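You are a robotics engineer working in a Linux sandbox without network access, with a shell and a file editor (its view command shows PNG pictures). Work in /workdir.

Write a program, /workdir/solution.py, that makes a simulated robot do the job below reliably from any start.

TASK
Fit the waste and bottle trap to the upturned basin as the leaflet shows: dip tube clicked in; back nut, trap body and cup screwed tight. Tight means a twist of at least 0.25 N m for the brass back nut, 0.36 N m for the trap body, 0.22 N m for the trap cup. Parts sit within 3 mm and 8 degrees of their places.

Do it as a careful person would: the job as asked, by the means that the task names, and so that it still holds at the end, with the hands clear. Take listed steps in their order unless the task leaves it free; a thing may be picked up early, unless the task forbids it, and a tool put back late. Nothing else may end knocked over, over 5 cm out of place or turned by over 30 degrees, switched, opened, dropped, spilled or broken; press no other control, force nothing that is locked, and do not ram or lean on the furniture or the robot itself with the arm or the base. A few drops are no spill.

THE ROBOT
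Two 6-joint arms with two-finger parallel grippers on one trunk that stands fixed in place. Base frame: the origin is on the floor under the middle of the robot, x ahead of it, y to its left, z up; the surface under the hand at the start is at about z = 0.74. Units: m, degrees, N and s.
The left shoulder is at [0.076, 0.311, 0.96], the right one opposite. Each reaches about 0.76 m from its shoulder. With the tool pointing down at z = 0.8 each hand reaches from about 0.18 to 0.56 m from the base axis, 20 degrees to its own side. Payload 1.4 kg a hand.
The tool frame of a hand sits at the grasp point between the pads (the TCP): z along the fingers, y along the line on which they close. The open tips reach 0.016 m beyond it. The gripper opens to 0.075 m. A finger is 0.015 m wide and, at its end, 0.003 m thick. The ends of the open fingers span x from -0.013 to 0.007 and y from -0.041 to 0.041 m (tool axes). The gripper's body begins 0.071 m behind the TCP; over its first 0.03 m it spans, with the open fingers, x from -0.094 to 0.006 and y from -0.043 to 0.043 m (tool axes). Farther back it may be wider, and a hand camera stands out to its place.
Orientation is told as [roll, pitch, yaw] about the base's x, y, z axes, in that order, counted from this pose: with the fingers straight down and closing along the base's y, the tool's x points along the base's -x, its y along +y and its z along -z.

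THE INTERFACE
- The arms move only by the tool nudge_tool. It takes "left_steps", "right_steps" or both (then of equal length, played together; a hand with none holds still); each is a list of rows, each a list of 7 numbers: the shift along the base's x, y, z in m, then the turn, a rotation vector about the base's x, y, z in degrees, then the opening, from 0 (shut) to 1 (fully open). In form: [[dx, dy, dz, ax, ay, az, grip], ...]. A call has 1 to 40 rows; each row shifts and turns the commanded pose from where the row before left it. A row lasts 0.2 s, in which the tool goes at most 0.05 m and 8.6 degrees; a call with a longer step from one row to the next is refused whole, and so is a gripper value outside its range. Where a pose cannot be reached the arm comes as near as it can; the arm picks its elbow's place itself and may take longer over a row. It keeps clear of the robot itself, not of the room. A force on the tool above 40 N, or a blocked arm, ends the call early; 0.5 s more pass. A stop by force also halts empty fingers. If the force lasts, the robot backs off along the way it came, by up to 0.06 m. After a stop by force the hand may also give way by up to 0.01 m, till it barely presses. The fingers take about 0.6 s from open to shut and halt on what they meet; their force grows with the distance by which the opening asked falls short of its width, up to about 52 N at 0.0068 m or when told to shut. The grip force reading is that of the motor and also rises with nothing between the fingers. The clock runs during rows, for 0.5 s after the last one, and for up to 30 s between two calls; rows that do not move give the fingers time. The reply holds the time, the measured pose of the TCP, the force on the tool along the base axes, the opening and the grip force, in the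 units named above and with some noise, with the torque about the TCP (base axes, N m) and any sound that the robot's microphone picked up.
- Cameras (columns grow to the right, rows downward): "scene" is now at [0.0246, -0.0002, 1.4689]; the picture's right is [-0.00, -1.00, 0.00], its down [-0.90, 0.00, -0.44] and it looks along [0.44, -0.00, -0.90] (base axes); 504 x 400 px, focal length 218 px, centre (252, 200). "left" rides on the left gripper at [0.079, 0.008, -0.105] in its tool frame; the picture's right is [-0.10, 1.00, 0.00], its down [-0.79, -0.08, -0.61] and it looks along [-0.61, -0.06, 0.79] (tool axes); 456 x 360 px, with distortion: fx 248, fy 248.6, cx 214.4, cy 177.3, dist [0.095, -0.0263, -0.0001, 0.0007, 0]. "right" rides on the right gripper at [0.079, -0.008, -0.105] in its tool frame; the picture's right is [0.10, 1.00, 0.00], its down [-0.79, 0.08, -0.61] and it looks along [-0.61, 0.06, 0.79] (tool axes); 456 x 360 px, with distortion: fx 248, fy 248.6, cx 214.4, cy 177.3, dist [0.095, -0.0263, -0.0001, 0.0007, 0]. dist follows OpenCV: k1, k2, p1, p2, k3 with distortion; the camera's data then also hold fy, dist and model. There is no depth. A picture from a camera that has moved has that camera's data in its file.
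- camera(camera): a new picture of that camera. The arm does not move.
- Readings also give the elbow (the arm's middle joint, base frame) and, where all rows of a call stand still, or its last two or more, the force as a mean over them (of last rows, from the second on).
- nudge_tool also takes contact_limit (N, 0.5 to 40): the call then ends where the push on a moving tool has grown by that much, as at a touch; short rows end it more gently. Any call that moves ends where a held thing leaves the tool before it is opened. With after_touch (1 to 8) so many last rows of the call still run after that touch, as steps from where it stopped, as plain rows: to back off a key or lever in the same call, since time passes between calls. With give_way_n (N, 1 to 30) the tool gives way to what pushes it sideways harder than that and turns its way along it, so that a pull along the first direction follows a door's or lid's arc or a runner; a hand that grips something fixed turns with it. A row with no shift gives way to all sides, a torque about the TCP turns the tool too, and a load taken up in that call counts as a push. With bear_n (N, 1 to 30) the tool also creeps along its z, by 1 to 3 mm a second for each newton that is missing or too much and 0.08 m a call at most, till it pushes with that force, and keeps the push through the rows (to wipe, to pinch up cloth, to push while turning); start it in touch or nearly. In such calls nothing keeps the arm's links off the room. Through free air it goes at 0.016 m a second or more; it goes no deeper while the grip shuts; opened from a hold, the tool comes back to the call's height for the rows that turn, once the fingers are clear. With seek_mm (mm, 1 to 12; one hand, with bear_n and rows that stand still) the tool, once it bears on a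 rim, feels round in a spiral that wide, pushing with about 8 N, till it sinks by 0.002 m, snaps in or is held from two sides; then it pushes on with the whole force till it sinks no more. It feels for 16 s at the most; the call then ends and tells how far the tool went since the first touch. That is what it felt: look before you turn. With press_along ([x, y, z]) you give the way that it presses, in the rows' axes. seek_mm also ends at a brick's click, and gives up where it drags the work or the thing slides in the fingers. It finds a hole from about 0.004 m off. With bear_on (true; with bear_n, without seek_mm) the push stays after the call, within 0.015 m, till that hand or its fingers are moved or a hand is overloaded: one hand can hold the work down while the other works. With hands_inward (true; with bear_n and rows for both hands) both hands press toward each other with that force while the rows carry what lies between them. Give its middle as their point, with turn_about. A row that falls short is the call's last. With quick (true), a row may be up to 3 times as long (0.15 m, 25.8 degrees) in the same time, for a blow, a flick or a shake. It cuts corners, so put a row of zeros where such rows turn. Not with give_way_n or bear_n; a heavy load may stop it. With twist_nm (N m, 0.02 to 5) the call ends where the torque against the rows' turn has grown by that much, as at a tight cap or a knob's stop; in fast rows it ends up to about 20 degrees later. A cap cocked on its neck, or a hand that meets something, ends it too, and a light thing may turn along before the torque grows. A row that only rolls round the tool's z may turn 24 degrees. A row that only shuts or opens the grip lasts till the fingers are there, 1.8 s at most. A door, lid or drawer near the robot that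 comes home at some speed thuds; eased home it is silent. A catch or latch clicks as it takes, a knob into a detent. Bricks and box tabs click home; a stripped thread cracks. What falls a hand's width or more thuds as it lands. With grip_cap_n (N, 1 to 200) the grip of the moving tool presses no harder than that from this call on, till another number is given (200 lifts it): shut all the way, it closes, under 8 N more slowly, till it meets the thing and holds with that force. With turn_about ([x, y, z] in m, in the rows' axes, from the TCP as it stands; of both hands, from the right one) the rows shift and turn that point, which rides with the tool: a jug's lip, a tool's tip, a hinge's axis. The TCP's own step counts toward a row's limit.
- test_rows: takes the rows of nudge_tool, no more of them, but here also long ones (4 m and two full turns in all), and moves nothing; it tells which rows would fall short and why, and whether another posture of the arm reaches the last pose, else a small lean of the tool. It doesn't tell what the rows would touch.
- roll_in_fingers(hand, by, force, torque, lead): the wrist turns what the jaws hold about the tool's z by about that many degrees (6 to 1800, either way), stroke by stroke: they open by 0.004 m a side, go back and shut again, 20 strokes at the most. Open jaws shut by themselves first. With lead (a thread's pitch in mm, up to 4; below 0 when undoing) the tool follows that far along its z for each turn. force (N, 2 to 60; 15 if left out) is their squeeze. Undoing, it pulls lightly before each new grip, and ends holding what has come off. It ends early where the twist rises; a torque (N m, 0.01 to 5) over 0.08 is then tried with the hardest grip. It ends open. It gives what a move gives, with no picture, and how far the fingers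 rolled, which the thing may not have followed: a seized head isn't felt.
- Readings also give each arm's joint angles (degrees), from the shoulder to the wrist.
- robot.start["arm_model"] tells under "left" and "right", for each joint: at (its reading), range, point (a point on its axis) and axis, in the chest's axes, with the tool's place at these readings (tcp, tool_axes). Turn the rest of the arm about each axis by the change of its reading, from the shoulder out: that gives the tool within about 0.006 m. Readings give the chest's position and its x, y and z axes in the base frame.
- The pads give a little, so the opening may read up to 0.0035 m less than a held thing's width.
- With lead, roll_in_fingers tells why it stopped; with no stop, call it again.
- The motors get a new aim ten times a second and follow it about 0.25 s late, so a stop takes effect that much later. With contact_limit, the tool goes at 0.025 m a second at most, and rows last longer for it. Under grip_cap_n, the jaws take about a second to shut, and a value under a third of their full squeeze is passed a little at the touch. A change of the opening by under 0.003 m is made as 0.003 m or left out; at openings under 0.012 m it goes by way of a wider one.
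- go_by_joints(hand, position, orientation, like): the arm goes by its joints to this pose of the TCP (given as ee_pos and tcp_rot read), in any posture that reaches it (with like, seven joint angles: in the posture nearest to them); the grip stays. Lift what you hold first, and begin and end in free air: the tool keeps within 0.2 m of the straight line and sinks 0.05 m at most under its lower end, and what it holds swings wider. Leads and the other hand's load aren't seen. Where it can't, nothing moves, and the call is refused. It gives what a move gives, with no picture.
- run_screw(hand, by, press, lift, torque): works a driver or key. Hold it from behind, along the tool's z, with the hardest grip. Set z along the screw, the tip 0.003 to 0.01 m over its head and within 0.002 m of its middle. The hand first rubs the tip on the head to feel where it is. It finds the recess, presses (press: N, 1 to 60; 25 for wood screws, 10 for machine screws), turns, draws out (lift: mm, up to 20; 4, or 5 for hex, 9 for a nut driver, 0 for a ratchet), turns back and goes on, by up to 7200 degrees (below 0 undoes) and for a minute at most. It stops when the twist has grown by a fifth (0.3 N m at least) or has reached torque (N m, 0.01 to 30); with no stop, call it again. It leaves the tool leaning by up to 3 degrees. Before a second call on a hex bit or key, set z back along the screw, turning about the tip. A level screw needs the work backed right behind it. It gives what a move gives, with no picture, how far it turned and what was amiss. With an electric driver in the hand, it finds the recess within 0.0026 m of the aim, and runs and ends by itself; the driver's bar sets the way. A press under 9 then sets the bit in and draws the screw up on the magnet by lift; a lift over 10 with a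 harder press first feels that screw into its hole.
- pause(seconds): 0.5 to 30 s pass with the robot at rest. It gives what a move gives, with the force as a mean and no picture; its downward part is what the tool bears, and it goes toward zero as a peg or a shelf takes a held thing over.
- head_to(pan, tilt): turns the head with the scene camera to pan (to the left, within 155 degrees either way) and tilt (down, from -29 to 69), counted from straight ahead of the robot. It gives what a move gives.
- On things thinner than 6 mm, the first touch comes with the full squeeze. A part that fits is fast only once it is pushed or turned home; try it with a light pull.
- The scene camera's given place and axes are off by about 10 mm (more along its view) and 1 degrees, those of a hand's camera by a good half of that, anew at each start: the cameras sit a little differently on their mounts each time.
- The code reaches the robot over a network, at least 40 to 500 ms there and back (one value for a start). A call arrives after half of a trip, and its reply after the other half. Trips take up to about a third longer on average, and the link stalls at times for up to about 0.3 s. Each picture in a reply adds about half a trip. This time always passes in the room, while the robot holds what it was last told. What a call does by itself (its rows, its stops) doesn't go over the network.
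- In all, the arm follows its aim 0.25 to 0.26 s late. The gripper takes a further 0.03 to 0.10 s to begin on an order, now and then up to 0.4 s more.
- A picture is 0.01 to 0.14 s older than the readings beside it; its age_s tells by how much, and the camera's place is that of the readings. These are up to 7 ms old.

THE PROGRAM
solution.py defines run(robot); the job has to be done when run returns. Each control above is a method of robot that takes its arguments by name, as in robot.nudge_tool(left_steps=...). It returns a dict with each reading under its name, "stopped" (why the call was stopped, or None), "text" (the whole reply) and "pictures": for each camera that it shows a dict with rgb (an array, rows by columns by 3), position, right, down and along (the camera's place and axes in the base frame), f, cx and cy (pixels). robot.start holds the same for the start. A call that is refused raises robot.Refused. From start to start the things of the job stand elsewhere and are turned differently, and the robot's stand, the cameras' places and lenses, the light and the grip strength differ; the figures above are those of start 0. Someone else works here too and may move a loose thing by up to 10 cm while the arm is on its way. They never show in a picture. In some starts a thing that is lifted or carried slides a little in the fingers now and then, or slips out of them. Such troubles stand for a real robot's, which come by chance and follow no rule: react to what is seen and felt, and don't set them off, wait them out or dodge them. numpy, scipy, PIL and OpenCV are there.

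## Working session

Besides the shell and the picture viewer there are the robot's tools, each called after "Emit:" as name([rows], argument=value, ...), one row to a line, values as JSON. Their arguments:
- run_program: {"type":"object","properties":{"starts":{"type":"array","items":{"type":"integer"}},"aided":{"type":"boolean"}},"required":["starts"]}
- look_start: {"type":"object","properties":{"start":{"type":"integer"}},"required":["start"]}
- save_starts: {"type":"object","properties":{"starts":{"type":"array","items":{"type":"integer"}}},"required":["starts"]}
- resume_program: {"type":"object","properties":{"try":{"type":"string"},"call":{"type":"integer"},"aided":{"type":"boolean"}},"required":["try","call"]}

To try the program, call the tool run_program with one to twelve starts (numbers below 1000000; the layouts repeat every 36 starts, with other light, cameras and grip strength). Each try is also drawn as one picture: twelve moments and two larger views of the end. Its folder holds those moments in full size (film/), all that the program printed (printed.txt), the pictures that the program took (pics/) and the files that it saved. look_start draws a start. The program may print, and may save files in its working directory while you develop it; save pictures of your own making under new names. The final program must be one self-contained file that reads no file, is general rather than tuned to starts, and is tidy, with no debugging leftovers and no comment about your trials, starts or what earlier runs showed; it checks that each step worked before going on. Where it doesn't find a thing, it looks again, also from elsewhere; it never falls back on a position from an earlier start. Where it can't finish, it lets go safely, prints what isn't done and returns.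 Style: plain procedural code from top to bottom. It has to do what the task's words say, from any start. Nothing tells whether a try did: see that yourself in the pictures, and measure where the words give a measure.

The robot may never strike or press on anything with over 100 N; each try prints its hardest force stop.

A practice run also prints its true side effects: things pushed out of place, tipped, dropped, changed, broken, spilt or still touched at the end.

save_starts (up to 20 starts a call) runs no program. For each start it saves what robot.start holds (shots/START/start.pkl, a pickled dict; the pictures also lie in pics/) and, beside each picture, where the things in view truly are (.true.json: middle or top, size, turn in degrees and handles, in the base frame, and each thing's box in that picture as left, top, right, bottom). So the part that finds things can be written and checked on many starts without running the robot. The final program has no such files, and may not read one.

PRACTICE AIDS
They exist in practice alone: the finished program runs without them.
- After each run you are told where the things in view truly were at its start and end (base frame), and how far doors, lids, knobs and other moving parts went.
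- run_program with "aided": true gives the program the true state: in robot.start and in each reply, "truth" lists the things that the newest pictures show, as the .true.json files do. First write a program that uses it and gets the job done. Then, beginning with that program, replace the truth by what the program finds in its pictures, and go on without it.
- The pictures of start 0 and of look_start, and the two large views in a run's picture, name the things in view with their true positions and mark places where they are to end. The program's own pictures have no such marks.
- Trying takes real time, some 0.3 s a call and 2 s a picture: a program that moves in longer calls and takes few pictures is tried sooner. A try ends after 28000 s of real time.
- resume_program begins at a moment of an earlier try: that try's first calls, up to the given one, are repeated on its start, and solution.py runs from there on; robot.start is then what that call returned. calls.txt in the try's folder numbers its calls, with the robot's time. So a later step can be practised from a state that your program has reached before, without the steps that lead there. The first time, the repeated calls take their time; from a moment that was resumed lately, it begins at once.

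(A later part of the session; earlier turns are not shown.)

```bash
cd /workdir && grep -n -A16 '== blue call 502' runs/060_start35/log.txt | cut -c1-170; sed -n '503,516p' runs/060_start35/calls.txt | cut -c1-150; python3 dev/show.py 060 3 1 0 127r 128r 129r 130r 131r 135r; tail -4 runs/060_start35/log.txt | cut -c1-200
```

```text
186:== blue call 502 t1669
187- plan blue left cost 3/1 tilt 30 hd -75
188-  seen 127 blue 0.92 1.00 raw z 752.9 lean 1.1 [433.5 260.7 753.8] {off 10 -12 -0 y-86/-80}
189-  seen 128 blue 0.70 1.00 raw z 753.5 lean 1.9 [435.0 262.7 753.4] {off 11 -10 -1 y-86/-80}
190-  held 129 0.62 [-2.8 0.8 2.6] tip 2.2 w 36.4 
191-    viewpoint [-20.0 -30.0 24.0] hidden 0.00 slant 50
192-  held 130 0.54 [0.7 -0.4 -1.0] tip 0.1 w 36.4 (np.float32(-0.17101502), np.float32(-0.019487858))
193- TROUBLE the blue slipped out of the fingers
194-== retry blue call 514 t1715
195-   !! c515 heard: thud
196- find again blue
197-  nothing 131 at [366.3 -80.4 920.9] 0.47 1.00 False (np.float32(-0.03462243), np.float32(0.54130316))
198-  nothing 132 at [366.3 -80.4 920.9] 0.19 1.00 False None
199-  nothing 133 at [366.3 -80.4 920.9] 0.22 1.00 False None
200-  nothing 134 at [332.7 -96.2 740.0] 0.52 1.00 False (np.float32(-0.044213533), np.float32(-0.07752323))
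201-  nothing 135 at [366.3 -80.4 804.1] 0.52 1.00 False None
202-  nothing 137 at [352.0 -636.0 740.0] 0.26 1.00 False None
503 1678.4 s nudge_tool
504 1686.0 s nudge_tool
505 1686.4 s camera
506 1691.0 s nudge_tool
507 1691.3 s camera
508 1696.3 s nudge_tool
509 1701.2 s nudge_tool
510 1705.8 s nudge_tool
511 1708.8 s nudge_tool
512 1709.1 s camera
513 1715.4 s nudge_tool
514 1715.8 s camera
515 1717.9 s nudge_tool
516 1719.5 s nudge_tool
   !! c841 stopped in row 7 (right hand): the force on the tool passed its limit at 50 N (the readings are from after the stop)
 TROUBLE the right arm is held up
== retry blue call 841 t2725
EXC RuntimeError('the blue could not be fitted') fit_part:2013
```

View /workdir/dev/z.png

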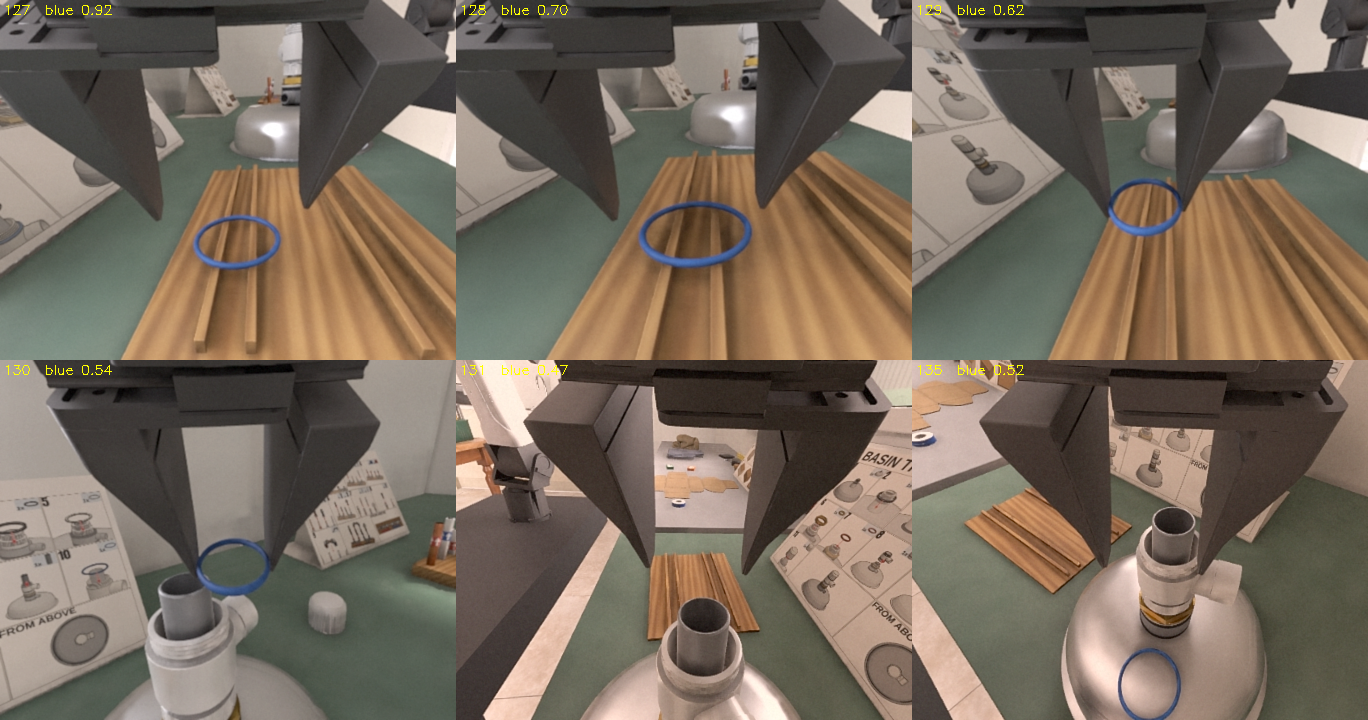

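```bash
cd /workdir && cat src/s2_vision.py
```

```text
# ---------------------------------------------------------------- shapes of the parts

def ring(inner, outer, foot, top):
    return [(inner, foot), (outer, foot), (outer, top), (inner, top)]


def solid(profile, branch_at=None, hexagon=False, smooth=(), oval=(1, 1)):
    """A turned solid from its corners (radius, height) in mm, anticlockwise. A branch lies along the part's x."""
    P = np.array(profile, float)
    low = P[:, 1].min() - 100
    air = np.ones((int(np.ptp(P[:, 1]) * 4) + 801, int(P[:, 0].max() * 4) + 401), np.uint8)
    cv2.fillPoly(air, [np.round((P - [0, low]) * 64).astype(np.int32)], 0, shift=4)
    gap = (cv2.distanceTransform(air, cv2.DIST_L2, 5) - cv2.distanceTransform(1 - air, cv2.DIST_L2, 5)) / 4000
    axes = np.eye(3) if branch_at is None else turn([0, np.pi / 2, 0])
    return dict(P=P / 1000, gap=gap, low=low / 1000, origin=UP * (branch_at or 0) / 1000, axes=axes,
                hexagon=hexagon, smooth=smooth, oval=np.r_[oval, 1])


ROUND = [(28 + 2 * np.sin(a), 2 - 2 * np.cos(a)) for a in (np.arange(12) + 0.5) * np.pi / 6]
SHAPE = dict(
    rubber=[solid(ring(24, 29.5, 0.7, 5.3))],
    white=[solid(ring(24, 29.5, 0.6, 2.4))],
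    red=[solid(ring(14, 20, 0.6, 2.4))],
    blue=[solid(ROUND, smooth=range(12))],
    collar=[solid(ring(24, 29, 0.5, 19.5)), solid(ring(7.2, 9.2, 28, 51.5), branch_at=10)],
    nut=[solid(ring(23.7, 29.5, 0, 1.8)), solid(ring(23.7, 26.5, 1, 11), hexagon=True)],
    tube=[solid(ring(14.3, 16.1, 0.3, 79.7))],
    cup=[solid([(26, 0), (30, 0), (30, 37.5), (25.2, 46), (0, 46), (0, 43), (26, 43)])],
    body=[solid([(21.2, 0), (26.9, 0), (26.9, 15), (23.8, 15), (23.8, 18.5), (29.1, 22.5), (29.1, 57.5),
                 (26, 57.5), (26, 70), (22.1, 70)]),
          solid([(14, 26), (16.6, 26), (16.6, 39.7), (17.5, 39.7), (17.5, 58), (14, 58)], branch_at=39)],
    waste=[solid([(12, -62), (22.4, -62), (22.4, -16), (19.6, -15.5), (19.6, -2.7), (14, -2.7), (14, 0), (12, 0)])],
    basin=[solid([(0, -132), (132, -132), (132, -130), (124, -130), (120, -112), (110, -90), (95, -76), (70, -67),
                  (40, -63), (0, -62)], smooth=range(4, 9))])
BORE = 0.012
HEX_FROM = 0.0245  # radius beyond which the nut is six-sided


def kind(key):
    return key.split()[-1]


def hex_stretch(angle):
    return 1 / np.cos((angle + np.pi / 6) % (np.pi / 3) - np.pi / 6)


def distance(shape, c, A, X):
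    """Distance of points from a shape at (c, A): below zero inside it, 0.1 m at the most."""
    gap = np.full(X.shape[:-1], 0.1)
    for s in shape:
        L = ((X - c) @ A - s['origin']) @ s['axes'] / s['oval']
        r = np.hypot(L[..., 0], L[..., 1])
        if s['hexagon']:
            r = np.maximum(r / hex_stretch(np.arctan2(L[..., 1], L[..., 0])), np.minimum(r, HEX_FROM))
        i = ((L[..., 2] - s['low']) * 4000 + 0.5).astype(int).clip(0, s['gap'].shape[0] - 1)
        j = (r * 4000 + 0.5).astype(int).clip(0, s['gap'].shape[1] - 1)
        gap = np.minimum(gap, s['gap'][i, j])
    return gap


def solid_edges(s, eye):
    """Rims and side lines of a solid that face the eye: points, tangents, outward directions (zero on creases)."""
    P, edges = s['P'], []
    side = np.roll(P, -1, 0) - P
    face = unit(np.c_[side[:, 1], -side[:, 0]])
    for i, (r, z) in enumerate(P):
        n = int(2 * np.pi * r / 0.003)
        if n:
            a = (np.arange(n) + 0.5) * 2 * np.pi / n
            x = np.c_[r * np.cos(a), r * np.sin(a), np.full(n, z)]
            if s['hexagon'] and r > HEX_FROM:
                x[:, :2] *= hex_stretch(a)[:, None]
                a = np.round(a / (np.pi / 3)) * np.pi / 3
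            n0, n1 = [np.c_[f[0] * np.cos(a), f[0] * np.sin(a), np.full(n, f[1])] for f in (face[i - 1], face[i])]
            seen0, seen1 = (n0 * (eye - x)).sum(1) > 0, (n1 * (eye - x)).sum(1) > 0
            convex = face[i - 1, 0] * face[i, 1] > face[i - 1, 1] * face[i, 0]
            keep = (seen0 ^ seen1) & convex if i in s['smooth'] else seen0 | seen1 if convex else seen0 & seen1
            outward = (n0 + n1) * (seen0 ^ seen1)[:, None]
            edges.append((x[keep], np.c_[-np.sin(a), np.cos(a), 0 * a][keep], outward[keep]))
        n = int(np.linalg.norm(side[i]) / 0.003 + 0.5)
        if n and face[i, 0] > 0.05 and not s['hexagon']:
            cos = (face[i, 0] * r + face[i, 1] * (z - eye[2])) / (face[i, 0] * np.hypot(*eye[:2]) + 1e-9)
            along = P[i] + (np.arange(n)[:, None] + 0.5) / n * side[i]
            for sign in (-1, 1) if abs(cos) < 1 else ():
                a = np.arctan2(eye[1], eye[0]) + sign * np.arccos(cos)
                plane = np.array([[np.cos(a), np.sin(a), 0], UP])
                edges.append((along @ plane, np.tile(unit(side[i]) @ plane, (n, 1)), np.tile(face[i] @ plane, (n, 1))))
    return [np.concatenate(v) for v in zip(*edges)]


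def outline(shape, c, A, eye, others=()):
    """The edges of a shape that neither it nor the other shapes hide from the eye."""
    edges = []
    for s in shape:
        B, origin = A @ s['axes'], c + A @ s['origin']
        X, T, O = solid_edges(s, (eye - origin) @ B)
        edges.append((X * s['oval'] @ B.T + origin, T * s['oval'] @ B.T, O @ B.T))
    X, T, O = [np.concatenate(v) for v in zip(*edges)]
    steps = np.r_[np.arange(0.0005, 0.02, 0.001), np.arange(0.02, 0.09, 0.002)]
    sight = X[:, None] + unit(eye - X)[:, None] * steps[:, None]
    seen = np.all([distance(*thing, sight).min(1) > -0.0003 for thing in [(shape, c, A), *others]], 0)
    return X[seen], T[seen], O[seen]


# ---------------------------------------------------------------- pictures

def edge_maps(image):
    gx, gy = [cv2.Sobel(image, cv2.CV_32F, *d, scale=1 / 8).reshape(*image.shape[:2], -1) for d in ((1, 0), (0, 1))]
    xx, yy, xy = (gx * gx).mean(2), (gy * gy).mean(2), (gx * gy).mean(2)
    return dict(gx=gx, gy=gy, flow=np.dstack([xx - yy, 2 * xy]) / (xx + yy + 4)[..., None])


def make_view(picture):
    rgb = picture['rgb'].astype(np.float32)
    tint = np.log(cv2.GaussianBlur(rgb, (0, 0), 1.0) + 4)
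    return dict(edge_maps(cv2.GaussianBlur(np.sqrt(rgb + 8) * 16, (0, 0), 0.8)), grey=rgb.mean(2),
                warm=tint[..., 0] - tint[..., 1], cool=tint[..., 2] - tint[..., 1], light=tint.mean(2),
                eye=np.array(picture['position'], float),
                axes=Rotation.from_matrix([picture['right'], picture['down'], picture['along']]).as_matrix(),
                f=np.array([picture['f'], picture.get('fy', picture['f'])]),
                centre=np.array([picture['cx'], picture['cy']]), k=np.array(picture.get('dist', [0, 0]))[:2],
                free=np.pad(np.ones(np.subtract(rgb.shape[:2], 6), np.float32), 3))


def project(view, X):
    v = (X - view['eye']) @ view['axes'].T
    u = v[..., :2] / v[..., 2:].clip(0.005)
    r2 = (u * u).sum(-1, keepdims=True).clip(0, 2.5)
    return u * (1 + view['k'][0] * r2 + view['k'][1] * r2 * r2) * view['f'] + view['centre']


def ray(view, px):
    u = bent = (np.asarray(px, float) - view['centre']) / view['f']
    for _ in range(6):
        r2 = (u * u).sum(-1, keepdims=True)
        u = bent / (1 + view['k'][0] * r2 + view['k'][1] * r2 * r2)
    return unit(np.concatenate([u, np.ones_like(u[..., :1])], -1) @ view['axes'])


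def on_level(view, px, z):
    d = ray(view, px)
    return view['eye'] + d * (z - view['eye'][2]) / d[..., 2:]


def sample(image, px, how=cv2.INTER_LINEAR):
    flat = px.reshape(-1, 2).astype(np.float32)
    grid = np.pad(flat, ((0, 1024 - len(flat) % 1024), (0, 0))).reshape(-1, 1024, 2)
    values = cv2.remap(image, grid, None, how).reshape((-1,) + image.shape[2:])
    return values[:len(flat)].reshape(px.shape[:-1] + image.shape[2:])


def flatten(view, X, T, O):
    """Edge points in the picture, with their outward normals."""
    px = project(view, X)
    n = unit(project(view, X + T * 1e-4) - px)[..., ::-1] * [1, -1]
    inward = ((project(view, X + O * 1e-4) - px) * n).sum(-1, keepdims=True) < 0
    return px, np.where(inward, -n, n)


def find_edges(view, px, n, reach):
    """How far along its normal each point is from an edge in the picture, and how sure that is."""
    steps = np.arange(-reach - 0.5, reach + 0.51, 0.5)
    gx, gy = [sample(view[g], px[:, None] + steps[:, None] * n[:, None], cv2.INTER_CUBIC) for g in ('gx', 'gy')]
    nx, ny = n[:, 0, None, None], n[:, 1, None, None]
    along, across = [np.sqrt((g ** 2).mean(2)) for g in (gx * nx + gy * ny, gy * nx - gx * ny)]
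    peak = (along[:, 1:-1] >= along[:, :-2]) & (along[:, 1:-1] > along[:, 2:])
    power = (along - 1.2 * across)[:, 1:-1].clip(0) * peak
    row, best = np.arange(len(px)), (np.sqrt(power) * np.exp(-0.5 * (steps[1:-1] / reach) ** 2)).argmax(1)
    a, b, c = [along[row, best + k] for k in range(3)]
    sure = power[row, best] ** 2 / (power[row, best] ** 2 + 4) * (sample(view['free'], px) > 0.99)
    return steps[best + 1] + 0.25 * ((a - c) / (a - 2 * b + c - 1e-6)).clip(-1, 1), sure


def slopes(view, X, n, c):
    """How the edge points move along their normals as the shape shifts and turns about c."""
    px = project(view, X)
    G = np.stack([((project(view, X + d * 1e-5) - px) * n).sum(1) * 1e5 for d in np.eye(3)], 1)
    return np.c_[G, np.cross(X - c, G)]


def refine(view, shape, c, A, loose, others=()):
    """Fit an outline to the picture's edges. loose: the expected error of place (m) and of turn (degrees)."""
    c0, A0 = c, A
    W = np.diag(1 / np.r_[np.broadcast_to(loose[0], 3), np.radians(np.broadcast_to(loose[1], 3))] ** 2)
    for reach in (4, 3, 2, 1.5, 1.5):
        X, T, O = outline(shape, c, A, view['eye'], others)
        px, n = flatten(view, X, T, O)
        off, sure = find_edges(view, px, n, reach)
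        J, worth = slopes(view, X, n, c), np.where(O.any(1), 1, 0.6)
        away, d = np.r_[c - c0, turn_of(A @ A0.T)], np.zeros(6)
        for _ in range(6):
            w = sure * worth / (1 + ((off - J @ d) / (0.3 * reach)) ** 2) ** 2
            d = np.linalg.solve(J.T @ (J * w[:, None]) + W, J.T @ (w * off) - W @ away)
        c, A = c + d[:3], turn(d[3:]) @ A
    seen = worth * (sample(view['free'], px) > 0.99)
    fit = dict(c=c, A=A, match=(sure * worth * (abs(off - J @ d) < 0.8)).sum() / (seen.sum() + 3), seen=seen.sum())
    fit['dbg'] = px, w  # dev
    return fit


def shadow(view, shape, c, A):
    """The pixels that a shape covers."""
    covered = np.zeros(view['grey'].shape, np.uint8)
    a = np.arange(25) * np.pi / 12
    for s in shape:
        rims = np.array([np.c_[r * np.cos(a), r * np.sin(a), 0 * a + z] for r, z in s['P']]) * s['oval']
        rims = (project(view, c + (rims @ s['axes'].T + s['origin']) @ A.T).clip(-2000, 2000) * 16).astype(np.int32)
        for i in range(len(rims)):
            for k in range(24):
                cv2.fillConvexPoly(covered, cv2.convexHull(rims[[i - 1, i], k:k + 2].reshape(4, 2)), 1, shift=4)
    return covered


def agreement(view, shape, c, A):
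    """How well a shape covers what is not table there, and nothing else: 1 at best, or where the table is not read."""
    if 'off' not in view:
        return 1.0
    covered, free = shadow(view, shape, c, A), view['free'] > 0
    core = (cv2.erode(covered, np.ones((3, 3))) > 0) & free
    around = (cv2.dilate(covered, np.ones((17, 17))) > cv2.dilate(covered, np.ones((5, 5)))) & free
    thing, bare = view['off'] > 1, view['bare']
    gain = thing[core & bare].sum() - thing[around & bare].sum() + 0.6 * (core & ~bare).sum()
    return gain / max(core.sum(), 0.3 * covered.sum(), 10)


def search(view, shape, poses, span, depths, cue, others):
    """Slide an outline over the picture; cue is a map that is high on the thing. Gives the best (score, c, A)."""
    cue = cv2.GaussianBlur(cue, (0, 0), 1.2)
    rise = np.dstack([cv2.Sobel(cue, cv2.CV_32F, *d, scale=1 / 8) for d in ((1, 0), (0, 1))])
    rise /= np.sqrt((rise * rise).sum(2, keepdims=True) + 0.02 ** 2)
    maps = np.dstack([cv2.GaussianBlur(view['flow'], (0, 0), 1.0) * 1.4, rise, np.full_like(view['free'], -0.15)])
    m = int(span * view['f'][0] / np.linalg.norm(poses[0][0] - view['eye'])) + 1
    maps, found = np.pad(maps * view['free'][..., None], ((2 * m, 2 * m), (2 * m, 2 * m), (0, 0))), []
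    for c, A in poses:
        X, T, O = [v[::max(1, len(v) // 130)] for v in outline(shape, c, A, view['eye'], others)]
        worth = np.where(O.any(1), 1, 0.5)
        for depth in depths:
            c1 = view['eye'] + (c - view['eye']) * depth
            px, n = flatten(view, X + c1 - c, T, O)
            weights = np.c_[(n[:, 0] ** 2 - n[:, 1] ** 2) * worth, 2 * n[:, 0] * n[:, 1] * worth,
                            -n * O.any(1)[:, None], worth].astype(np.float32)
            score = np.zeros((2 * m + 1, 2 * m + 1), np.float32)
            for (x, y), weight in zip(np.round(px).astype(int) + 2 * m, weights):
                if m <= x < maps.shape[1] - m and m <= y < maps.shape[0] - m:
                    score += maps[y - m:y + m + 1, x - m:x + m + 1] @ weight
            y, x = np.unravel_index(score.argmax(), score.shape)
            d0, d = unit(c1 - view['eye']), ray(view, project(view, c1) + [x - m, y - m])
            c1, A1 = view['eye'] + d * np.linalg.norm(c1 - view['eye']), turn(np.cross(d0, d) * 0.5) @ A
            found.append((score.max() / (worth.sum() + 1e-6) + 2 * agreement(view, shape, c1, A1), c1, A1))
    best = []
    for score, c1, A1 in sorted(found, key=lambda f: -f[0]):
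        if all(np.linalg.norm(project(view, c1) - project(view, c2)) > 4 or np.linalg.norm(turn_of(A1 @ A2.T)) > 0.3
               for _, c2, A2 in best):
            best.append((score, c1, A1))
    return best[:4]


def locate(view, name, poses, span=0.025, loose=(0.02, 8), others=(), depths=(0.9, 0.95, 1, 1.05, 1.1), shape=None):
    """The best fit of a part's outline near the poses in which it is expected."""
    shape = shape or SHAPE[name]
    cues = dict(blue=view['cool'] - view['warm'], rubber=-view['light'], red=view['warm'], nut=view['warm'] - view['cool'])
    cue = cues.get(name, view['light'] * 0.3)
    if name in ('red', 'blue'):
        view = dict(view, **edge_maps(cue * 96))
    if 'off' in view:
        cue = view['off'].clip(0, 2) * 0.1
    starts = search(view, shape, poses, span, depths, cue, others)
    starts.append((starts[-1][0], *poses[0]))
    fits = [dict(refine(view, shape, c, A, loose, others), score=score) for score, c, A in starts]
    for fit in fits:
        fit['agreement'] = agreement(view, shape, fit['c'], fit['A'])
    fit = max(fits, key=lambda f: f['match'] + f['agreement'] + 0.4 * f['score'])
    show_fit(view, name, fit)  # dev
    return fit


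def find_bore(view, c, span):
    """The waste's bore, a dark disc, near where it is expected: its centre, and how well it matches."""
    a = np.arange(48) * np.pi / 24
    spokes = np.c_[np.cos(a), np.sin(a), 0 * a]
    rim, n = flatten(view, c + BORE * spokes, np.cross(UP, spokes), spokes)
    middle, light = rim.mean(0), np.log(cv2.GaussianBlur(view['grey'], (0, 0), 0.7) + 8)
    m = int(span * view['f'][0] / np.linalg.norm(c - view['eye'])) + 1
    shifts, scales = np.stack(combine(*[range(-m, m + 1)] * 2), 1)[:, None], np.array([0.88, 0.94, 1, 1.06, 1.12])
    scores = []
    for scale in scales:
        px = middle + shifts + (rim - middle) * scale
        inner, core = sample(light, px - 1.5 * n), sample(light, middle + shifts + (rim - middle) * 0.5)
        step = (sample(light, px + 1.5 * n) - inner).clip(None, 0.8) * sample(view['free'], px)
        scores.append(step.mean(1) - abs(np.c_[inner, core] - np.median(core, 1)[:, None]).clip(0, 0.5).mean(1))
    k, i = np.unravel_index(np.argmax(scores), np.shape(scores))
    c = view['eye'] + ray(view, project(view, c) + shifts[i, 0]) * np.linalg.norm(c - view['eye']) / scales[k]
    steps = np.arange(-3.5, 3.55, 0.1)
    for _ in range(2):
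        rim, n = flatten(view, c + BORE * spokes, np.cross(UP, spokes), spokes)
        grey = sample(view['grey'], rim[:, None] + steps[:, None] * n[:, None], cv2.INTER_CUBIC)
        half = (grey[:, 5:15].mean(1, keepdims=True).clip(np.median(grey[:, 5:15])) + np.percentile(grey[:, 50:58].mean(1), 35)) / 2
        off = steps[((grey > half) & (steps > -2.45)).argmax(1)] - 0.05
        J = slopes(view, c + BORE * spokes, n, c)[:, :3]
        d = least_squares(lambda d: J @ d / 1000 - off, np.zeros(3), loss='cauchy', f_scale=0.25)
        c = c + d.x / 1000
    fit = dict(c=c, A=np.eye(3), match=(abs(d.fun) < 0.5).mean() * min(1, np.max(scores) / 0.3))
    show_fit(view, 'bore', dict(fit, dbg=(rim, abs(d.fun) < 0.5)))  # dev
    return fit


def off_table(view, area):
    """How far each pixel's tint is from the green of the table: 1 and more on things. area: where the table may be."""
    tint = np.dstack([view['warm'], view['cool']])
    green = area & (tint.sum(2) < np.percentile(tint.sum(2)[area], 25))
    usual = np.median(tint[green], 0)
    for _ in range(3):
        weight = cv2.GaussianBlur(green.astype(np.float32), (0, 0), 14)[..., None]
        local = (cv2.GaussianBlur(tint * green[..., None], (0, 0), 14) + 0.01 * usual) / (weight + 0.01)
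        off = ((tint - np.minimum(local, usual + 0.1)) / [0.1, 0.16]).max(2)
        green = area & (cv2.erode((off < 0.6).astype(np.uint8), np.ones((3, 3))) > 0)
    return off.astype(np.float32)


# ---------------------------------------------------------------- hand cameras and the arms' errors

FINGER = np.array([(-38.6, 0, -30.6), (-18.9, 0, 0), (-5.9, 0, 14.8), (-2.4, 0, 15.6), (6, 1.5, 19.3),
                   (7.4, 6.3, -14.1), (8.7, 12.6, -32.9), (10.3, 19.5, -54), (14.5, 16.7, -64.5)]) / 1000
FINGER_ROOT = np.array([(14, 20, -70), (-20, 30, -70), (-60, 0, -55)]) / 1000
PALM = np.array([(8, -90, -66), (8, 0, -66), (8, 90, -66), (8, 90, -120), (8, 0, -160), (8, -90, -120)]) / 1000


def find_mount(hand, views):
    """Where a camera truly sits on its hand, from the outline of the open fingers."""
    s = SIDE[hand]
    eye = np.array([0.079, 0.008 * s, -0.105])
    axes = Rotation.from_matrix([[-0.1 * s, 0.995, 0], [-0.787, -0.079 * s, -0.612], [-0.609, -0.061 * s, 0.791]])
    camera, X, T = dict(views[0], eye=eye, axes=axes.as_matrix()), [], []
    for sign in (1, -1):
        corners = (FINGER + [0, OPEN / 2, 0]) * [1, sign, 1]
        for a, b in zip(corners, corners[1:]):
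            n = max(2, int(np.linalg.norm(b - a) / 0.002))
            X.append(a + (b - a) * (np.arange(n)[:, None] + 0.5) / n)
            T.append(np.tile(unit(b - a), (n, 1)))
    X, T = np.concatenate(X), np.concatenate(T)
    shifts = np.stack(combine(*[np.arange(-0.018, 0.0181, 0.0012)] * 3), 1)
    flow = sample(cv2.GaussianBlur(sum(v['flow'] for v in views), (0, 0), 0.8), project(camera, X[::3] + shifts[:, None]))
    nx, ny = flatten(camera, X, T, T * 0)[1][::3].T
    c, A = shifts[(flow[..., 0] * (nx * nx - ny * ny) + flow[..., 1] * 2 * nx * ny).mean(1).argmax()], np.eye(3)
    W = np.diag(1 / np.repeat([0.006, 0.008], 3) ** 2)
    for reach in (3, 3, 2, 2, 1.5, 1.5):
        px, n = flatten(camera, X @ A.T + c, T @ A.T, T * 0)
        J = np.tile(slopes(camera, X @ A.T + c, n, c), (len(views), 1))
        off, sure = map(np.concatenate, zip(*[find_edges(v, px, n, reach) for v in views]))
        w = sure / (1 + (off / (0.4 * reach)) ** 2) ** 2 * 3 / len(views)
        d = np.linalg.solve(J.T @ (J * w[:, None]) + W, J.T @ (w * off) - W @ np.r_[c, turn_of(A)])
        c, A = c + d[:3], turn(d[3:]) @ A
    say('mount', hand, (c * 1e3).round(1), '%.2f' % (sure * (abs(off) < 0.8)).mean())  # dev
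    return (eye - c) @ A, camera['axes'] @ A


def placed(view):
    """A hand camera's view, put where the camera truly was by what is now known of the arm."""
    p, R = true_pose(view['hand'], view['q'])
    eye, axes = S['mount'][view['hand']]
    return dict(view, p=p, R=R, eye=p + R @ eye, axes=axes @ R.T)


def mask_hand(view, opening):
    free = view['free'].copy()
    finger = np.vstack([FINGER, FINGER_ROOT]) + [0, opening / 2, 0]
    for corners in (finger, finger * [1, -1, 1], PALM):
        cv2.fillPoly(free, [np.round(project(view, corners @ view['R'].T + view['p'])).astype(np.int32)], 0)
    return dict(view, free=cv2.erode(free, np.ones((5, 5), np.uint8)))


def look(hand):
    reply = S['robot'].camera(camera=hand)
    view = make_view(reply['pictures'][hand])
    eye, axes = S['told mount'][hand]
    R = view['axes'].T @ axes
    view.update(hand=hand, q=inverse(hand, view['eye'] - R @ eye, R))
    keep_picture(view, reply)  # dev
    return mask_hand(placed(view), width(hand))


def learn(view, label, point, level, match, normal=None):
    """Keep a sighting of a point at a known height, and fit the arms' errors to all sightings.

    Sightings with the same label are of the same point; normal is a direction that is truly vertical.
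    A picture tells a direction much better than a distance. Gives the point in the corrected frame.
    """
    away = np.linalg.norm(point - view['eye'])
    far, match = max(1, away / 0.13), min(1, match)
    weights = 1 / (0.0006 * far), match ** 4 / (0.001 * far ** 2), match ** 2 / (0.008 * far)
    upright = np.zeros(3) if normal is None else normal @ view['R']
    per_pixel = away ** 2 / (view['f'][0] * BORE) * (level == WASTE_TOP)
    S['sightings'].append((view['hand'], view['q'], (point - view['p']) @ view['R'], (point - view['eye']) @ view['R'] / away,
                           upright, label, level, per_pixel, *weights))
    hands, qs, points, rays, normals, labels, levels, per_pixel, across, along, steady = map(np.array, zip(*S['sightings']))
    same = (labels[:, None] == labels).astype(float)

    def compare(u):
        X, R, anchors = np.zeros_like(points), np.zeros((len(points), 3, 3)), [u]
        for hand, errors in zip(SIDE, u.reshape(2, -1) * ERROR_SCALE):
            mine, home = hands == hand, np.radians([-15 * SIDE[hand], 15, 110, 55, 90, 0])
            p, R1 = true_pose(hand, np.vstack([qs[mine], home]), errors)
            X[mine], R[mine] = p[:-1] + apply(R1[:-1], (points - rays * per_pixel[:, None] * errors[12])[mine]), R1[:-1]
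            anchors.append((p[-1] - forward(hand, home)[0]) / 0.004)
        X, d = X - levels[:, None] * UP, apply(R, rays)
        W = across[:, None, None] * np.eye(3) + (along - across)[:, None, None] * d[:, None] * d[:, :, None]
        M = (W @ W)[:, :2]
        shared = np.linalg.solve(np.tensordot(same, M[..., :2], 1), (same @ apply(M, X))[..., None])[..., 0]
        miss = X - np.c_[shared, 0 * levels]
        off = np.c_[apply(W, miss), apply(R, normals)[:, :2] * steady[:, None]].ravel()
        return np.concatenate(anchors + [off / (1 + (off / 2.5) ** 2) ** 0.25]), X[-1] + level * UP - d[-1] * (miss[-1] @ d[-1])

    u = np.concatenate([S['errors'][hand] / ERROR_SCALE for hand in SIDE])
    u = least_squares(lambda u: compare(u)[0], u, max_nfev=8).x
    S['errors'] = dict(zip(SIDE, u.reshape(2, -1) * ERROR_SCALE))
    return compare(u)[1]
```

```bash
cd /workdir && cat src/s3_room.py src/s5_grasp.py
```

```text
# ---------------------------------------------------------------- room for the arm

CELL = 0.004
GRID = np.stack(np.meshgrid(np.arange(0.1, 0.86, CELL), np.arange(-0.86, 0.86, CELL), [TABLE], indexing='ij'), -1)[:, :, 0]
BLADE = [(16, -6, 7, 3), (12, -8, 7, 3), (8, -12, 7, 3.5), (0, -19, 7, 4.5), (-8, -24, 7, 5.5), (-16, -29, 7, 6.5),
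         (-30, -38, 8, 11), (-44, -50, 9, 15), (-58, -62, 10, 18)]  # a finger in mm: z, from x, to x, thickness
BALLS = ([(x, y, z, 14) for x in (-80, -56, -32, -8) for y in (-32, -11, 11, 32) for z in (-85, -100)]
         + [(-44, 0, -125, 42), (-44, 0, -166, 42), (40, 0, -118, 18), (76, 8, -120, 22), (76, -8, -120, 22)])
HULL = np.array([(0, 0, 0, 20), (71, 0, -120, 24), (-44, 0, -60, 68), (-44, 0, -166, 54), (-44, 30, -90, 34),
                 (-44, -30, -90, 34)]) / 1000
BOARD = np.array([0.125, 0.092])  # half its length and width
ROW, RAIL = 0.046, 0.011  # a row of washers from the board's middle, a rail from its row's middle


def finger_points(opening):
    """Points on the fingers: x, y, z, radius."""
    return np.array([(x, side * (opening * 500 + y), z, 0) for z, x0, x1, thickness in BLADE
                     for x in np.linspace(x0, x1, 4) for y in (0, thickness) for side in (1, -1)]) / 1000


def hand_points(opening):
    """The fingers' points, and balls that fill the gripper and its camera."""
    return np.vstack([finger_points(opening), np.array(BALLS) / 1000])


def part_points(name, c, A):
    """Small balls on a part's outside."""
    a = np.arange(8) * np.pi / 4
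    rims = [s['origin'] + np.c_[r * np.cos(a), r * np.sin(a), 0 * a + z] @ s['axes'].T for s in SHAPE[name]
            for r in [s['P'][:, 0].max()] for z in np.linspace(s['P'][:, 1].min(), s['P'][:, 1].max(), 3)]
    X = c + np.concatenate(rims) @ A.T
    return np.c_[X, np.full(len(X), 0.002)]


def load_points(hand):
    """The hand as it is now, with what it holds."""
    points = hand_points(width(hand))
    if hand in S['held']:
        key, c, A = S['held'][hand]
        points = np.vstack([points, part_points(kind(key), c, A)])
    return points


def in_room(points, p, R):
    return p[..., None, :] + points[:, :3] @ np.swapaxes(R, -1, -2)


def on_grid(values, X):
    i, j = [((X[..., k] - GRID[0, 0, k]) / CELL + 0.5).astype(int).clip(0, GRID.shape[k] - 1) for k in (0, 1)]
    return values[i, j]


def gap_to_ground(X):
    """Distance from the table, the washer board and its rails."""
    c, A = S['board']
    along, across, height = np.moveaxis(abs((X - c) @ A), -1, 0)
    board = np.maximum(np.maximum(along - BOARD[0], across - BOARD[1]), height - 0.006)
    rails = np.maximum(np.maximum(along - BOARD[0], abs(abs(across - ROW) - RAIL) - 0.0028), height - 0.014)
    return np.minimum(X[..., 2] - TABLE, np.minimum(board, rails))


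def gap_to_things(X, skip=()):
    """Distance from the known parts and from everything else that stands on the table."""
    gap = np.min([np.hypot(on_grid(away, X), (X[..., 2] - top).clip(0)) for away, top in S['clutter']], 0)
    for key, (c, A) in S['things'].items():
        near = apart(X, c) < (0.24 if key == 'basin' else 0.18)
        if key not in skip and near.any():
            gap[near] = np.minimum(gap[near], distance(SHAPE[kind(key)], c, A, X[near]))
    return gap


def room(hand, qs, points, skip=()):
    """Clearance of the given points of the hand, and of the forearm, in each posture."""
    X = in_room(points, *true_pose(hand, qs))
    elbow, wrist, _ = arm_points(hand, qs + joint_error(qs, S['errors'][hand]))
    forearm = np.stack([elbow + (wrist - elbow) * u for u in (0.4, 0.6, 0.8, 1)], -2)
    X, radii = np.concatenate([X, forearm], -2), np.r_[points[:, 3], [0.04] * 4]
    return (gap_to_things(X, skip) - radii).min(-1), (gap_to_ground(X) - radii).min(-1)


def clear_of_trunk(hand, q):
    """Whether the hand stays off the plate that carries the arms, and off its own arm's foot."""
    X = in_room(HULL, *forward(hand, q))
    plate = np.stack([X[..., 0] - 0.166, abs(X[..., 1]) - 0.432, abs(X[..., 2] - 0.84) - 0.0185], -1)
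    gap = np.minimum(np.linalg.norm(plate.clip(0), axis=-1), apart(X, SHOULDER[hand]) - 0.065) - HULL[:, 3]
    return (gap.min(-1) > 0.009) & (-SIDE[hand] * q[..., 0] < np.radians(75))


def ease(hand, p, R):
    """Degrees of joint travel in hand at a pose; below zero where it cannot be taken."""
    q = solve(hand, p, R)
    return np.where(clear_of_trunk(hand, q), margin(q), np.minimum(margin(q), -1))


def way_to(hand, q1):
    """Postures that lead to q1, with the shoulder raised as far as it takes to clear everything."""
    q0, points, best = joints(hand), load_points(hand), (-np.inf, None)
    for raised in np.radians([0, 6, 12, 20, 30, 42, 56]):
        over = [np.r_[q[0], max(q[1] - raised, min(q[1], -0.6)), q[2:]] for q in (q0, q1)]
        corners = [q0, *over, q1]
        legs = [np.linspace(a, b, int(np.degrees(abs(b - a).max()) / 2) + 2) for a, b in zip(corners, corners[1:])]
        qs = np.vstack(legs)
        gaps = np.minimum(*room(hand, qs, points))
        gone = np.degrees(np.r_[0, np.cumsum(abs(np.diff(qs, axis=0)).max(1))])
        need = np.minimum(0.03, np.minimum(gaps[0] + gone * 0.001, gaps[-1] + (gone[-1] - gone) * 0.001) - 0.002)
        score = min((gaps - need).min(), 0) - 0.002 * (~clear_of_trunk(hand, qs)).sum() - raised * 1e-4
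        if score > best[0]:
            best = score, np.vstack([np.vstack([leg[3::3], leg[-1:]]) for leg in legs])
        if score > -0.001:
            break
    say('   way score %.3f' % best[0]) if best[0] < -0.005 else None  # dev
    return best[1]


def travel(hand, q):
    """Swing an arm to a posture, once the other one is out of the way."""
    for other in S['out'] - {hand}:
        park(other)
    S['out'].add(hand)
    for _ in range(2):
        if follow(hand, way_to(hand, q)) or not S['reply']['stopped']:
            return
    raise RuntimeError(f'the {hand} arm is held up')


def move_to(hand, p, R):
    travel(hand, solve(hand, p, R))


def park(hand):
    follow(hand, way_to(hand, np.radians([65 * SIDE[hand], -10, 100, 80, 90, 0])))
    S['out'].discard(hand)


def look_at(hand, target, reach, side=0, slant=0):
    """A picture of a place from about that far, that many degrees round it and that far off the vertical."""
    gaze = unit(np.array([-0.25, 0.45, 0.93] if hand in S['held'] else [-0.37, 0, 0.93]))
    turns, tilts, reaches = combine(np.arange(-90, 91, 15), np.arange(-30, 56, 5), [reach, reach + 0.04])
    R = tilted(bearing(hand, target) + turns, tilts)
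    eye = target - reaches[:, None] * (R @ gaze)
    p = eye - R @ S['mount'][hand][0]
    free, gaps = ease(hand, p, R), np.minimum(*room(hand, solve(hand, p, R), load_points(hand)))
    sight = target + (eye - target)[:, None] * np.linspace(0.2, 0.8, 7)[:, None]
    hidden = distance(SHAPE['basin'], *S['things']['basin'], sight).min(1) < 0.02
    cost = (abs(lean_of(R @ gaze) - slant) + 0.3 * abs(turns - side) + 200 * (reaches - reach) + 30 * hidden
            + 3 * (8 - free).clip(0) + 2000 * (0.035 - gaps).clip(0))
    cost[(free < 2) | (gaps < 0.01)] = np.inf
    if np.isinf(cost.min()):
        return None
    move_to(hand, p[cost.argmin()], R[cost.argmin()])
    return look(hand)
# ---------------------------------------------------------------- choosing a grasp

ACROSS = dict(rubber=0.059, white=0.059, red=0.04, blue=0.06, collar=0.058, nut=0.053, body=0.052, tube=0.032, cup=0.06)
SQUEEZED = dict(rubber=0.046, red=0.024, blue=0.038)  # soft rings are held by pressing them oval
PAST_RAILS = 0.029  # fingers that reach down beside the rails shut no farther
FORCE = dict.fromkeys(ACROSS, 15) | dict(nut=20, body=30, tube=20)
# heights over a part's foot: of the pinch, and of the fingertips with the best choice first
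PINCH = dict(rubber=0.003, white=0.0015, red=0.0015, blue=0.002, collar=0.012, nut=0.0075, body=0.065, tube=0.066, cup=0.028)
TIPS = dict(rubber=(-0.005, -0.002, 0.001), white=(-0.005, -0.002, 0.0005), red=(-0.005, -0.002, 0.0005), blue=(-0.005, -0.002, 0.0005),
            collar=(0.005,), nut=(0.003,), body=(0.0595,), tube=(0.058,), cup=(0.018,))
# heights of a part's foot: on its seat, and level with the top of what is fitted before it
SEAT = {'first rubber': 0.81, 'collar': 0.816, 'second rubber': 0.836, 'white': 0.8418, 'nut': 0.8445, 'red': 0.8693,
        'body': 0.8595, 'tube': 0.876, 'blue': 0.9178, 'cup': 0.922}
TOP = dict.fromkeys(SEAT, WASTE_TOP) | dict(tube=0.93, blue=0.956, cup=0.956)
HEADING = 20  # degrees from the arm's bearing at which parts are set on the waste
BLADE_EDGE = np.array([(x, 0, z) for z in np.arange(16, -17, -2)
                       for x in (7, np.interp(z, [-16, -8, 0, 8, 16], [-29, -24, -19, -12, -6]))]) / 1000


def pinch_pose(name, foot, heading, tilt, tips):
    """Tool poses round an upright part, with the fingertips that far above its foot."""
    R, t = tilted(heading, tilt), np.radians(tilt) + 0 * np.asarray(heading)
    x = 0.0055 * np.sin(t)
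    z = (0.0165 * np.cos(t) + 0.0068 * abs(np.sin(t)) - PINCH[name] + tips - x * np.sin(t)) / np.cos(t)
    return foot + UP * PINCH[name] - apply(R, np.stack([x, 0 * x, z], -1)), R


def upright_grasps(name, c, A):
    """Tool poses, the width they close on, their style, their cost, and the part's pose as it goes with them."""
    headings = np.arange(30, 360, 60) if name == 'nut' else np.arange(0, 360, 10)
    heading, tilt, choice, short = combine(headings, [*range(-40, 51, 5), 53, 56], range(len(TIPS[name])), (0, 0.006))
    p, R = pinch_pose(name, -short[:, None] * yawed(heading)[..., 0], heading, tilt, np.take(TIPS[name], choice.astype(int)))
    turned = A @ yawed(heading * (not SYMMETRY[name]))
    return (c + p @ A.T, A @ R, np.full(len(p), ACROSS[name]), tilt + 1000 * choice, 4 * choice + 1500 * short,
            np.tile(c, (len(p), 1)), turned)


def end_grasps(c, A, end, inward, across, length):
    """Like upright_grasps, for one end of a part on its side: the fingers lean toward the part and roll round it."""
    lean, roll, flip = combine([0, 15, 30, 40, 50, 58], range(-48, 49, 12), (0, 1))
    inward = unit(at_height(inward, 0))
    R = tilted(yaw_of(inward) + 180 * flip, lean * (1 - 2 * flip))
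    edge = BLADE_EDGE @ np.swapaxes(R, 1, 2)
    rise = -0.008 - edge[..., 2].min(1)
    reach = np.where(edge[..., 2] + rise[:, None] < 0.014, edge @ inward, -1).max(1)
    rolled = turn(np.radians(roll)[:, None] * inward)
    p = end + apply(rolled, rise[:, None] * UP + (length - reach)[:, None] * inward)
    return (p, rolled @ R, np.full(len(p), across), lean + 100 * flip + 1e6 * (end @ [1, 2, 0]), (roll / 15) ** 2 + abs(lean - 40) / 20 + flip / 10,
            np.tile(c, (len(p), 1)), np.tile(A, (len(p), 1, 1)))


def part_ends(name, c, A):
    """The ends by which a part on its side can be taken; the first one lets it be stood up."""
    axis, top = A[:, 2], c + A[:, 2] * HEIGHT[name]
    if name == 'body':
        return [(c, A, top, -axis, 0.052, 0.0105), (c, A, c, axis, 0.054, 0.017),
                (c, A, c + A @ [0.058, 0, 0.039] + UP * 0.002, -A[:, 0], 0.035, 0.02)]
    other_way = [(top, A * [-1, 1, -1], c, axis, ACROSS[name], 0.028)] if name == 'tube' else []
    return [(c, A, top, -axis, ACROSS[name], 0.028), *other_way]


def lying_grasps(name, c, A):
    return [np.concatenate(v) for v in zip(*[end_grasps(*end) for end in part_ends(name, c, A)])]


def opening_for(across):
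    return min(OPEN, across + 0.017)


def posture_cost(hand, p, R, rises=(0, 0.045)):
    free = np.min([ease(hand, p + UP * rise, R) for rise in rises], 0)
    return np.where(free > 1, 0.5 * (10 - free).clip(0), np.inf)


def room_cost(hand, key, p, R, across):
    """What it costs in lack of room to have the open and the shut fingers at these poses."""
    qs, cost = solve(hand, p, R), np.zeros(len(p))
    for size in np.unique(across):
        these = across == size
        near, ground = room(hand, qs[these], hand_points(opening_for(size)))
        shut = hand_points(max(SQUEEZED.get(kind(key), size - 0.002), PAST_RAILS + 0.002))
        ground = np.minimum(ground, gap_to_ground(in_room(shut[shut[:, 3] == 0], p[these], R[these])).min(1))
        arm = np.minimum(*room(hand, qs[these], shut[shut[:, 3] > 0], [key]))
        cost[these] = 2000 * (0.005 - near).clip(0) + 3000 * (0.002 - ground).clip(0) + 300 * (0.012 - arm).clip(0)
    return cost


def grasps(hand, key):
    """The best grasp of each style by which a hand can take a part where it is."""
    name, (c, A) = kind(key), S['things'][key]
    options = (lying_grasps if is_lying(A) else upright_grasps)(name, c, A)
    cost = options[4] + posture_cost(hand, *options[:2])
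    p, R, across, style, _, c, A, cost = [v[np.isfinite(cost)] for v in (*options, cost)]
    if not len(p):
        return []
    cost += room_cost(hand, key, p, R, across) + 0.01 * abs(wrap(heading_of(R) - bearing(hand, p)))
    best = [np.flatnonzero(style == s)[cost[style == s].argmin()] for s in np.unique(style)]
    return [dict(hand=hand, cost=cost[i], across=across[i], part=(c[i], A[i]), hold=((c[i] - p[i]) @ R[i], R[i].T @ A[i]))
            for i in best]


def tool_at(hold, c, A):
    """The tool pose at which a part that is held like this has the pose (c, A)."""
    R = A @ hold[1].T
    return c - R @ hold[0], R


def tool_over(hold, foot, heading):
    """The tool pose with this heading at which the held part stands upright at foot."""
    up = hold[1][:, 2]
    R = tilted(heading, np.degrees(np.arctan2(-up[0], -up[2])))
    R = turn(np.cross(R @ up, UP)) @ R
    return foot - R @ hold[0], R


def fitting_cost(hand, key, hold):
    """How awkward it is to set a part on the waste when it is held like this."""
    axis = S['things']['waste'][0]
    p, R = tool_over(hold, at_height(axis, SEAT[key]), bearing(hand, axis) + HEADING + np.array([10, 0, -20]))
    tilt = np.degrees(np.arctan2(-hold[1][0, 2], -hold[1][2, 2]))
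    return 2 * posture_cost(hand, p, R, (0, TOP[key] + 0.04 - SEAT[key])).max() + ((tilt - 15) / 10) ** 2


def best_tilts(key):
    """For each hand, the cost and the tilt of the grasp that would suit the waste best."""
    name, best = kind(key), {}
    for hand in SIDE:
        holds = [(tilt, *pinch_pose(name, np.zeros(3), 0, tilt, TIPS[name][0])) for tilt in range(0, 56, 5)]
        best[hand] = min((fitting_cost(hand, key, (-p @ R, R.T)), tilt) for tilt, p, R in holds)
    return best


def free_spots(key):
    """Places where a part can be put down, and how much each lacks in room."""
    X = GRID[::5, ::5].reshape(-1, 3)
    c, A = S['board']
    gap = np.min([gap_to_things(X + UP * 0.005, [key]), on_grid(S['edge'], X) + 0.015,
                  np.linalg.norm((abs((X - c) @ A)[:, :2] - BOARD).clip(0), axis=1)], 0)
    wanted = 0.095 if kind(key) in ('body', 'collar', 'tube') else 0.075
    return X[gap > wanted - 0.035], 250 * (wanted - gap[gap > wanted - 0.035]).clip(0)


def spread(spots, cost, count):
    """The cheapest spots that are not too near each other, with their costs."""
    cost, chosen = cost.copy(), []
    while np.isfinite(cost).any() and len(chosen) < count:
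        chosen.append((spots[cost.argmin()], cost.min()))
        cost[apart(spots, chosen[-1][0]) < 0.05] = np.inf
    return chosen


def destinations(key):
    """Poses on the table from which a part would be easy to go on with, and their costs."""
    name, (c, A), (spots, cost) = kind(key), S['things'][key], free_spots(key)
    cost, Y = cost + 4 * apart(spots, c), yawed(np.arange(0, 360, 15))
    onward = np.min([awkward + posture_cost(hand, *pinch_pose(name, spots, bearing(hand, spots), tilt, TIPS[name][-1]))
                     + 20 * abs(apart(spots, SHOULDER[hand]) - 0.33 - 0.003 * tilt)
                     for hand, (awkward, tilt) in best_tilts(key).items()], 0)
    drop = UP * max(0, 0.001 - TIPS[name][0])
    poses = [(spot + drop, A1, total) for spot, total in spread(spots, cost + onward.clip(0, 60), 40) for A1 in Y]
    if is_lying(A):
        c0, A0 = lying_at(name, np.zeros(3), 0)
        p0, R0, _, _, usual, _, _ = end_grasps(*part_ends(name, c0, A0)[0])
        p0, R0 = p0[usual.argmin()], R0[usual.argmin()]
        reach = np.min([abs(apart(spots, shoulder) - 0.45) for shoulder in SHOULDER.values()], 0)
        for spot, total in spread(spots, cost + 40 * reach, 20):
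            spot = at_height(spot, 0)
            onward = np.min([posture_cost(hand, spot + Y @ p0, Y @ R0) + abs(wrap(heading_of(Y @ R0) - bearing(hand, spot))) / 10
                             for hand in SIDE], 0)
            poses += zip(spot + Y @ c0, Y @ A0, total + onward + 25)
    return [np.array(v) for v in zip(*poses)]


def plan_shift(key, options):
    """The best of these grasps for moving a part to a better place, with that place: (cost, grasp, c, A)."""
    poses, moves = destinations(key), []
    for grasp in sorted(options, key=lambda g: g['cost'])[:50] if poses else ():
        hand, (c, A, cost) = grasp['hand'], poses
        if moves and grasp['cost'] + cost.min() > min(move[0] for move in moves):
            break
        p, R = tool_at(grasp['hold'], c, A)
        cost = cost + posture_cost(hand, p, R) + 100 * (R[:, 2, 2] + 0.5).clip(0) + 0.01 * abs(wrap(heading_of(R) - bearing(hand, p)))
        best = np.argsort(cost)[:40]
        best = best[np.isfinite(cost[best])]
        if len(best):
            parked = S['things'].pop(key)
            total = grasp['cost'] + cost[best] + room_cost(hand, key, p[best], R[best], np.full(len(best), grasp['across']))
            S['things'][key] = parked
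            moves.append((total.min(), grasp, c[best[total.argmin()]], A[best[total.argmin()]]))
    return min(moves, key=lambda move: move[0], default=(np.inf, None, None, None))


def plan_move(key):
    """How to take a part, and where to put it down first if it can't go straight to the waste."""
    options = [grasp for hand in SIDE for grasp in grasps(hand, key)]
    lying = is_lying(S['things'][key][1])
    direct = [(g['cost'] + fitting_cost(g['hand'], key, g['hold']), g) for g in options if not lying]
    cost, grasp = min(direct, key=lambda d: d[0], default=(np.inf, None))
    place = None
    if cost > 15:
        shifted = plan_shift(key, options)
        if shifted[0] + 15 < cost:
            cost, grasp, *place = shifted
    if cost > 150:
        raise RuntimeError(f'the {key} is out of reach')
    R = tool_at(grasp['hold'], *grasp['part'])[1]  # dev
    say(' plan', key, grasp['hand'], 'cost %.0f/%.0f tilt %.0f hd %.0f' % (cost, grasp['cost'], lean_of(R[:, 2]) * np.sign(-R[2, 0]), wrap(heading_of(R) - bearing(grasp['hand'], grasp['part'][0]))), *(['->', mm(place[0][:2]), 'lying' if is_lying(place[1]) else 'up'] if place else []))  # dev
    return grasp, place
```

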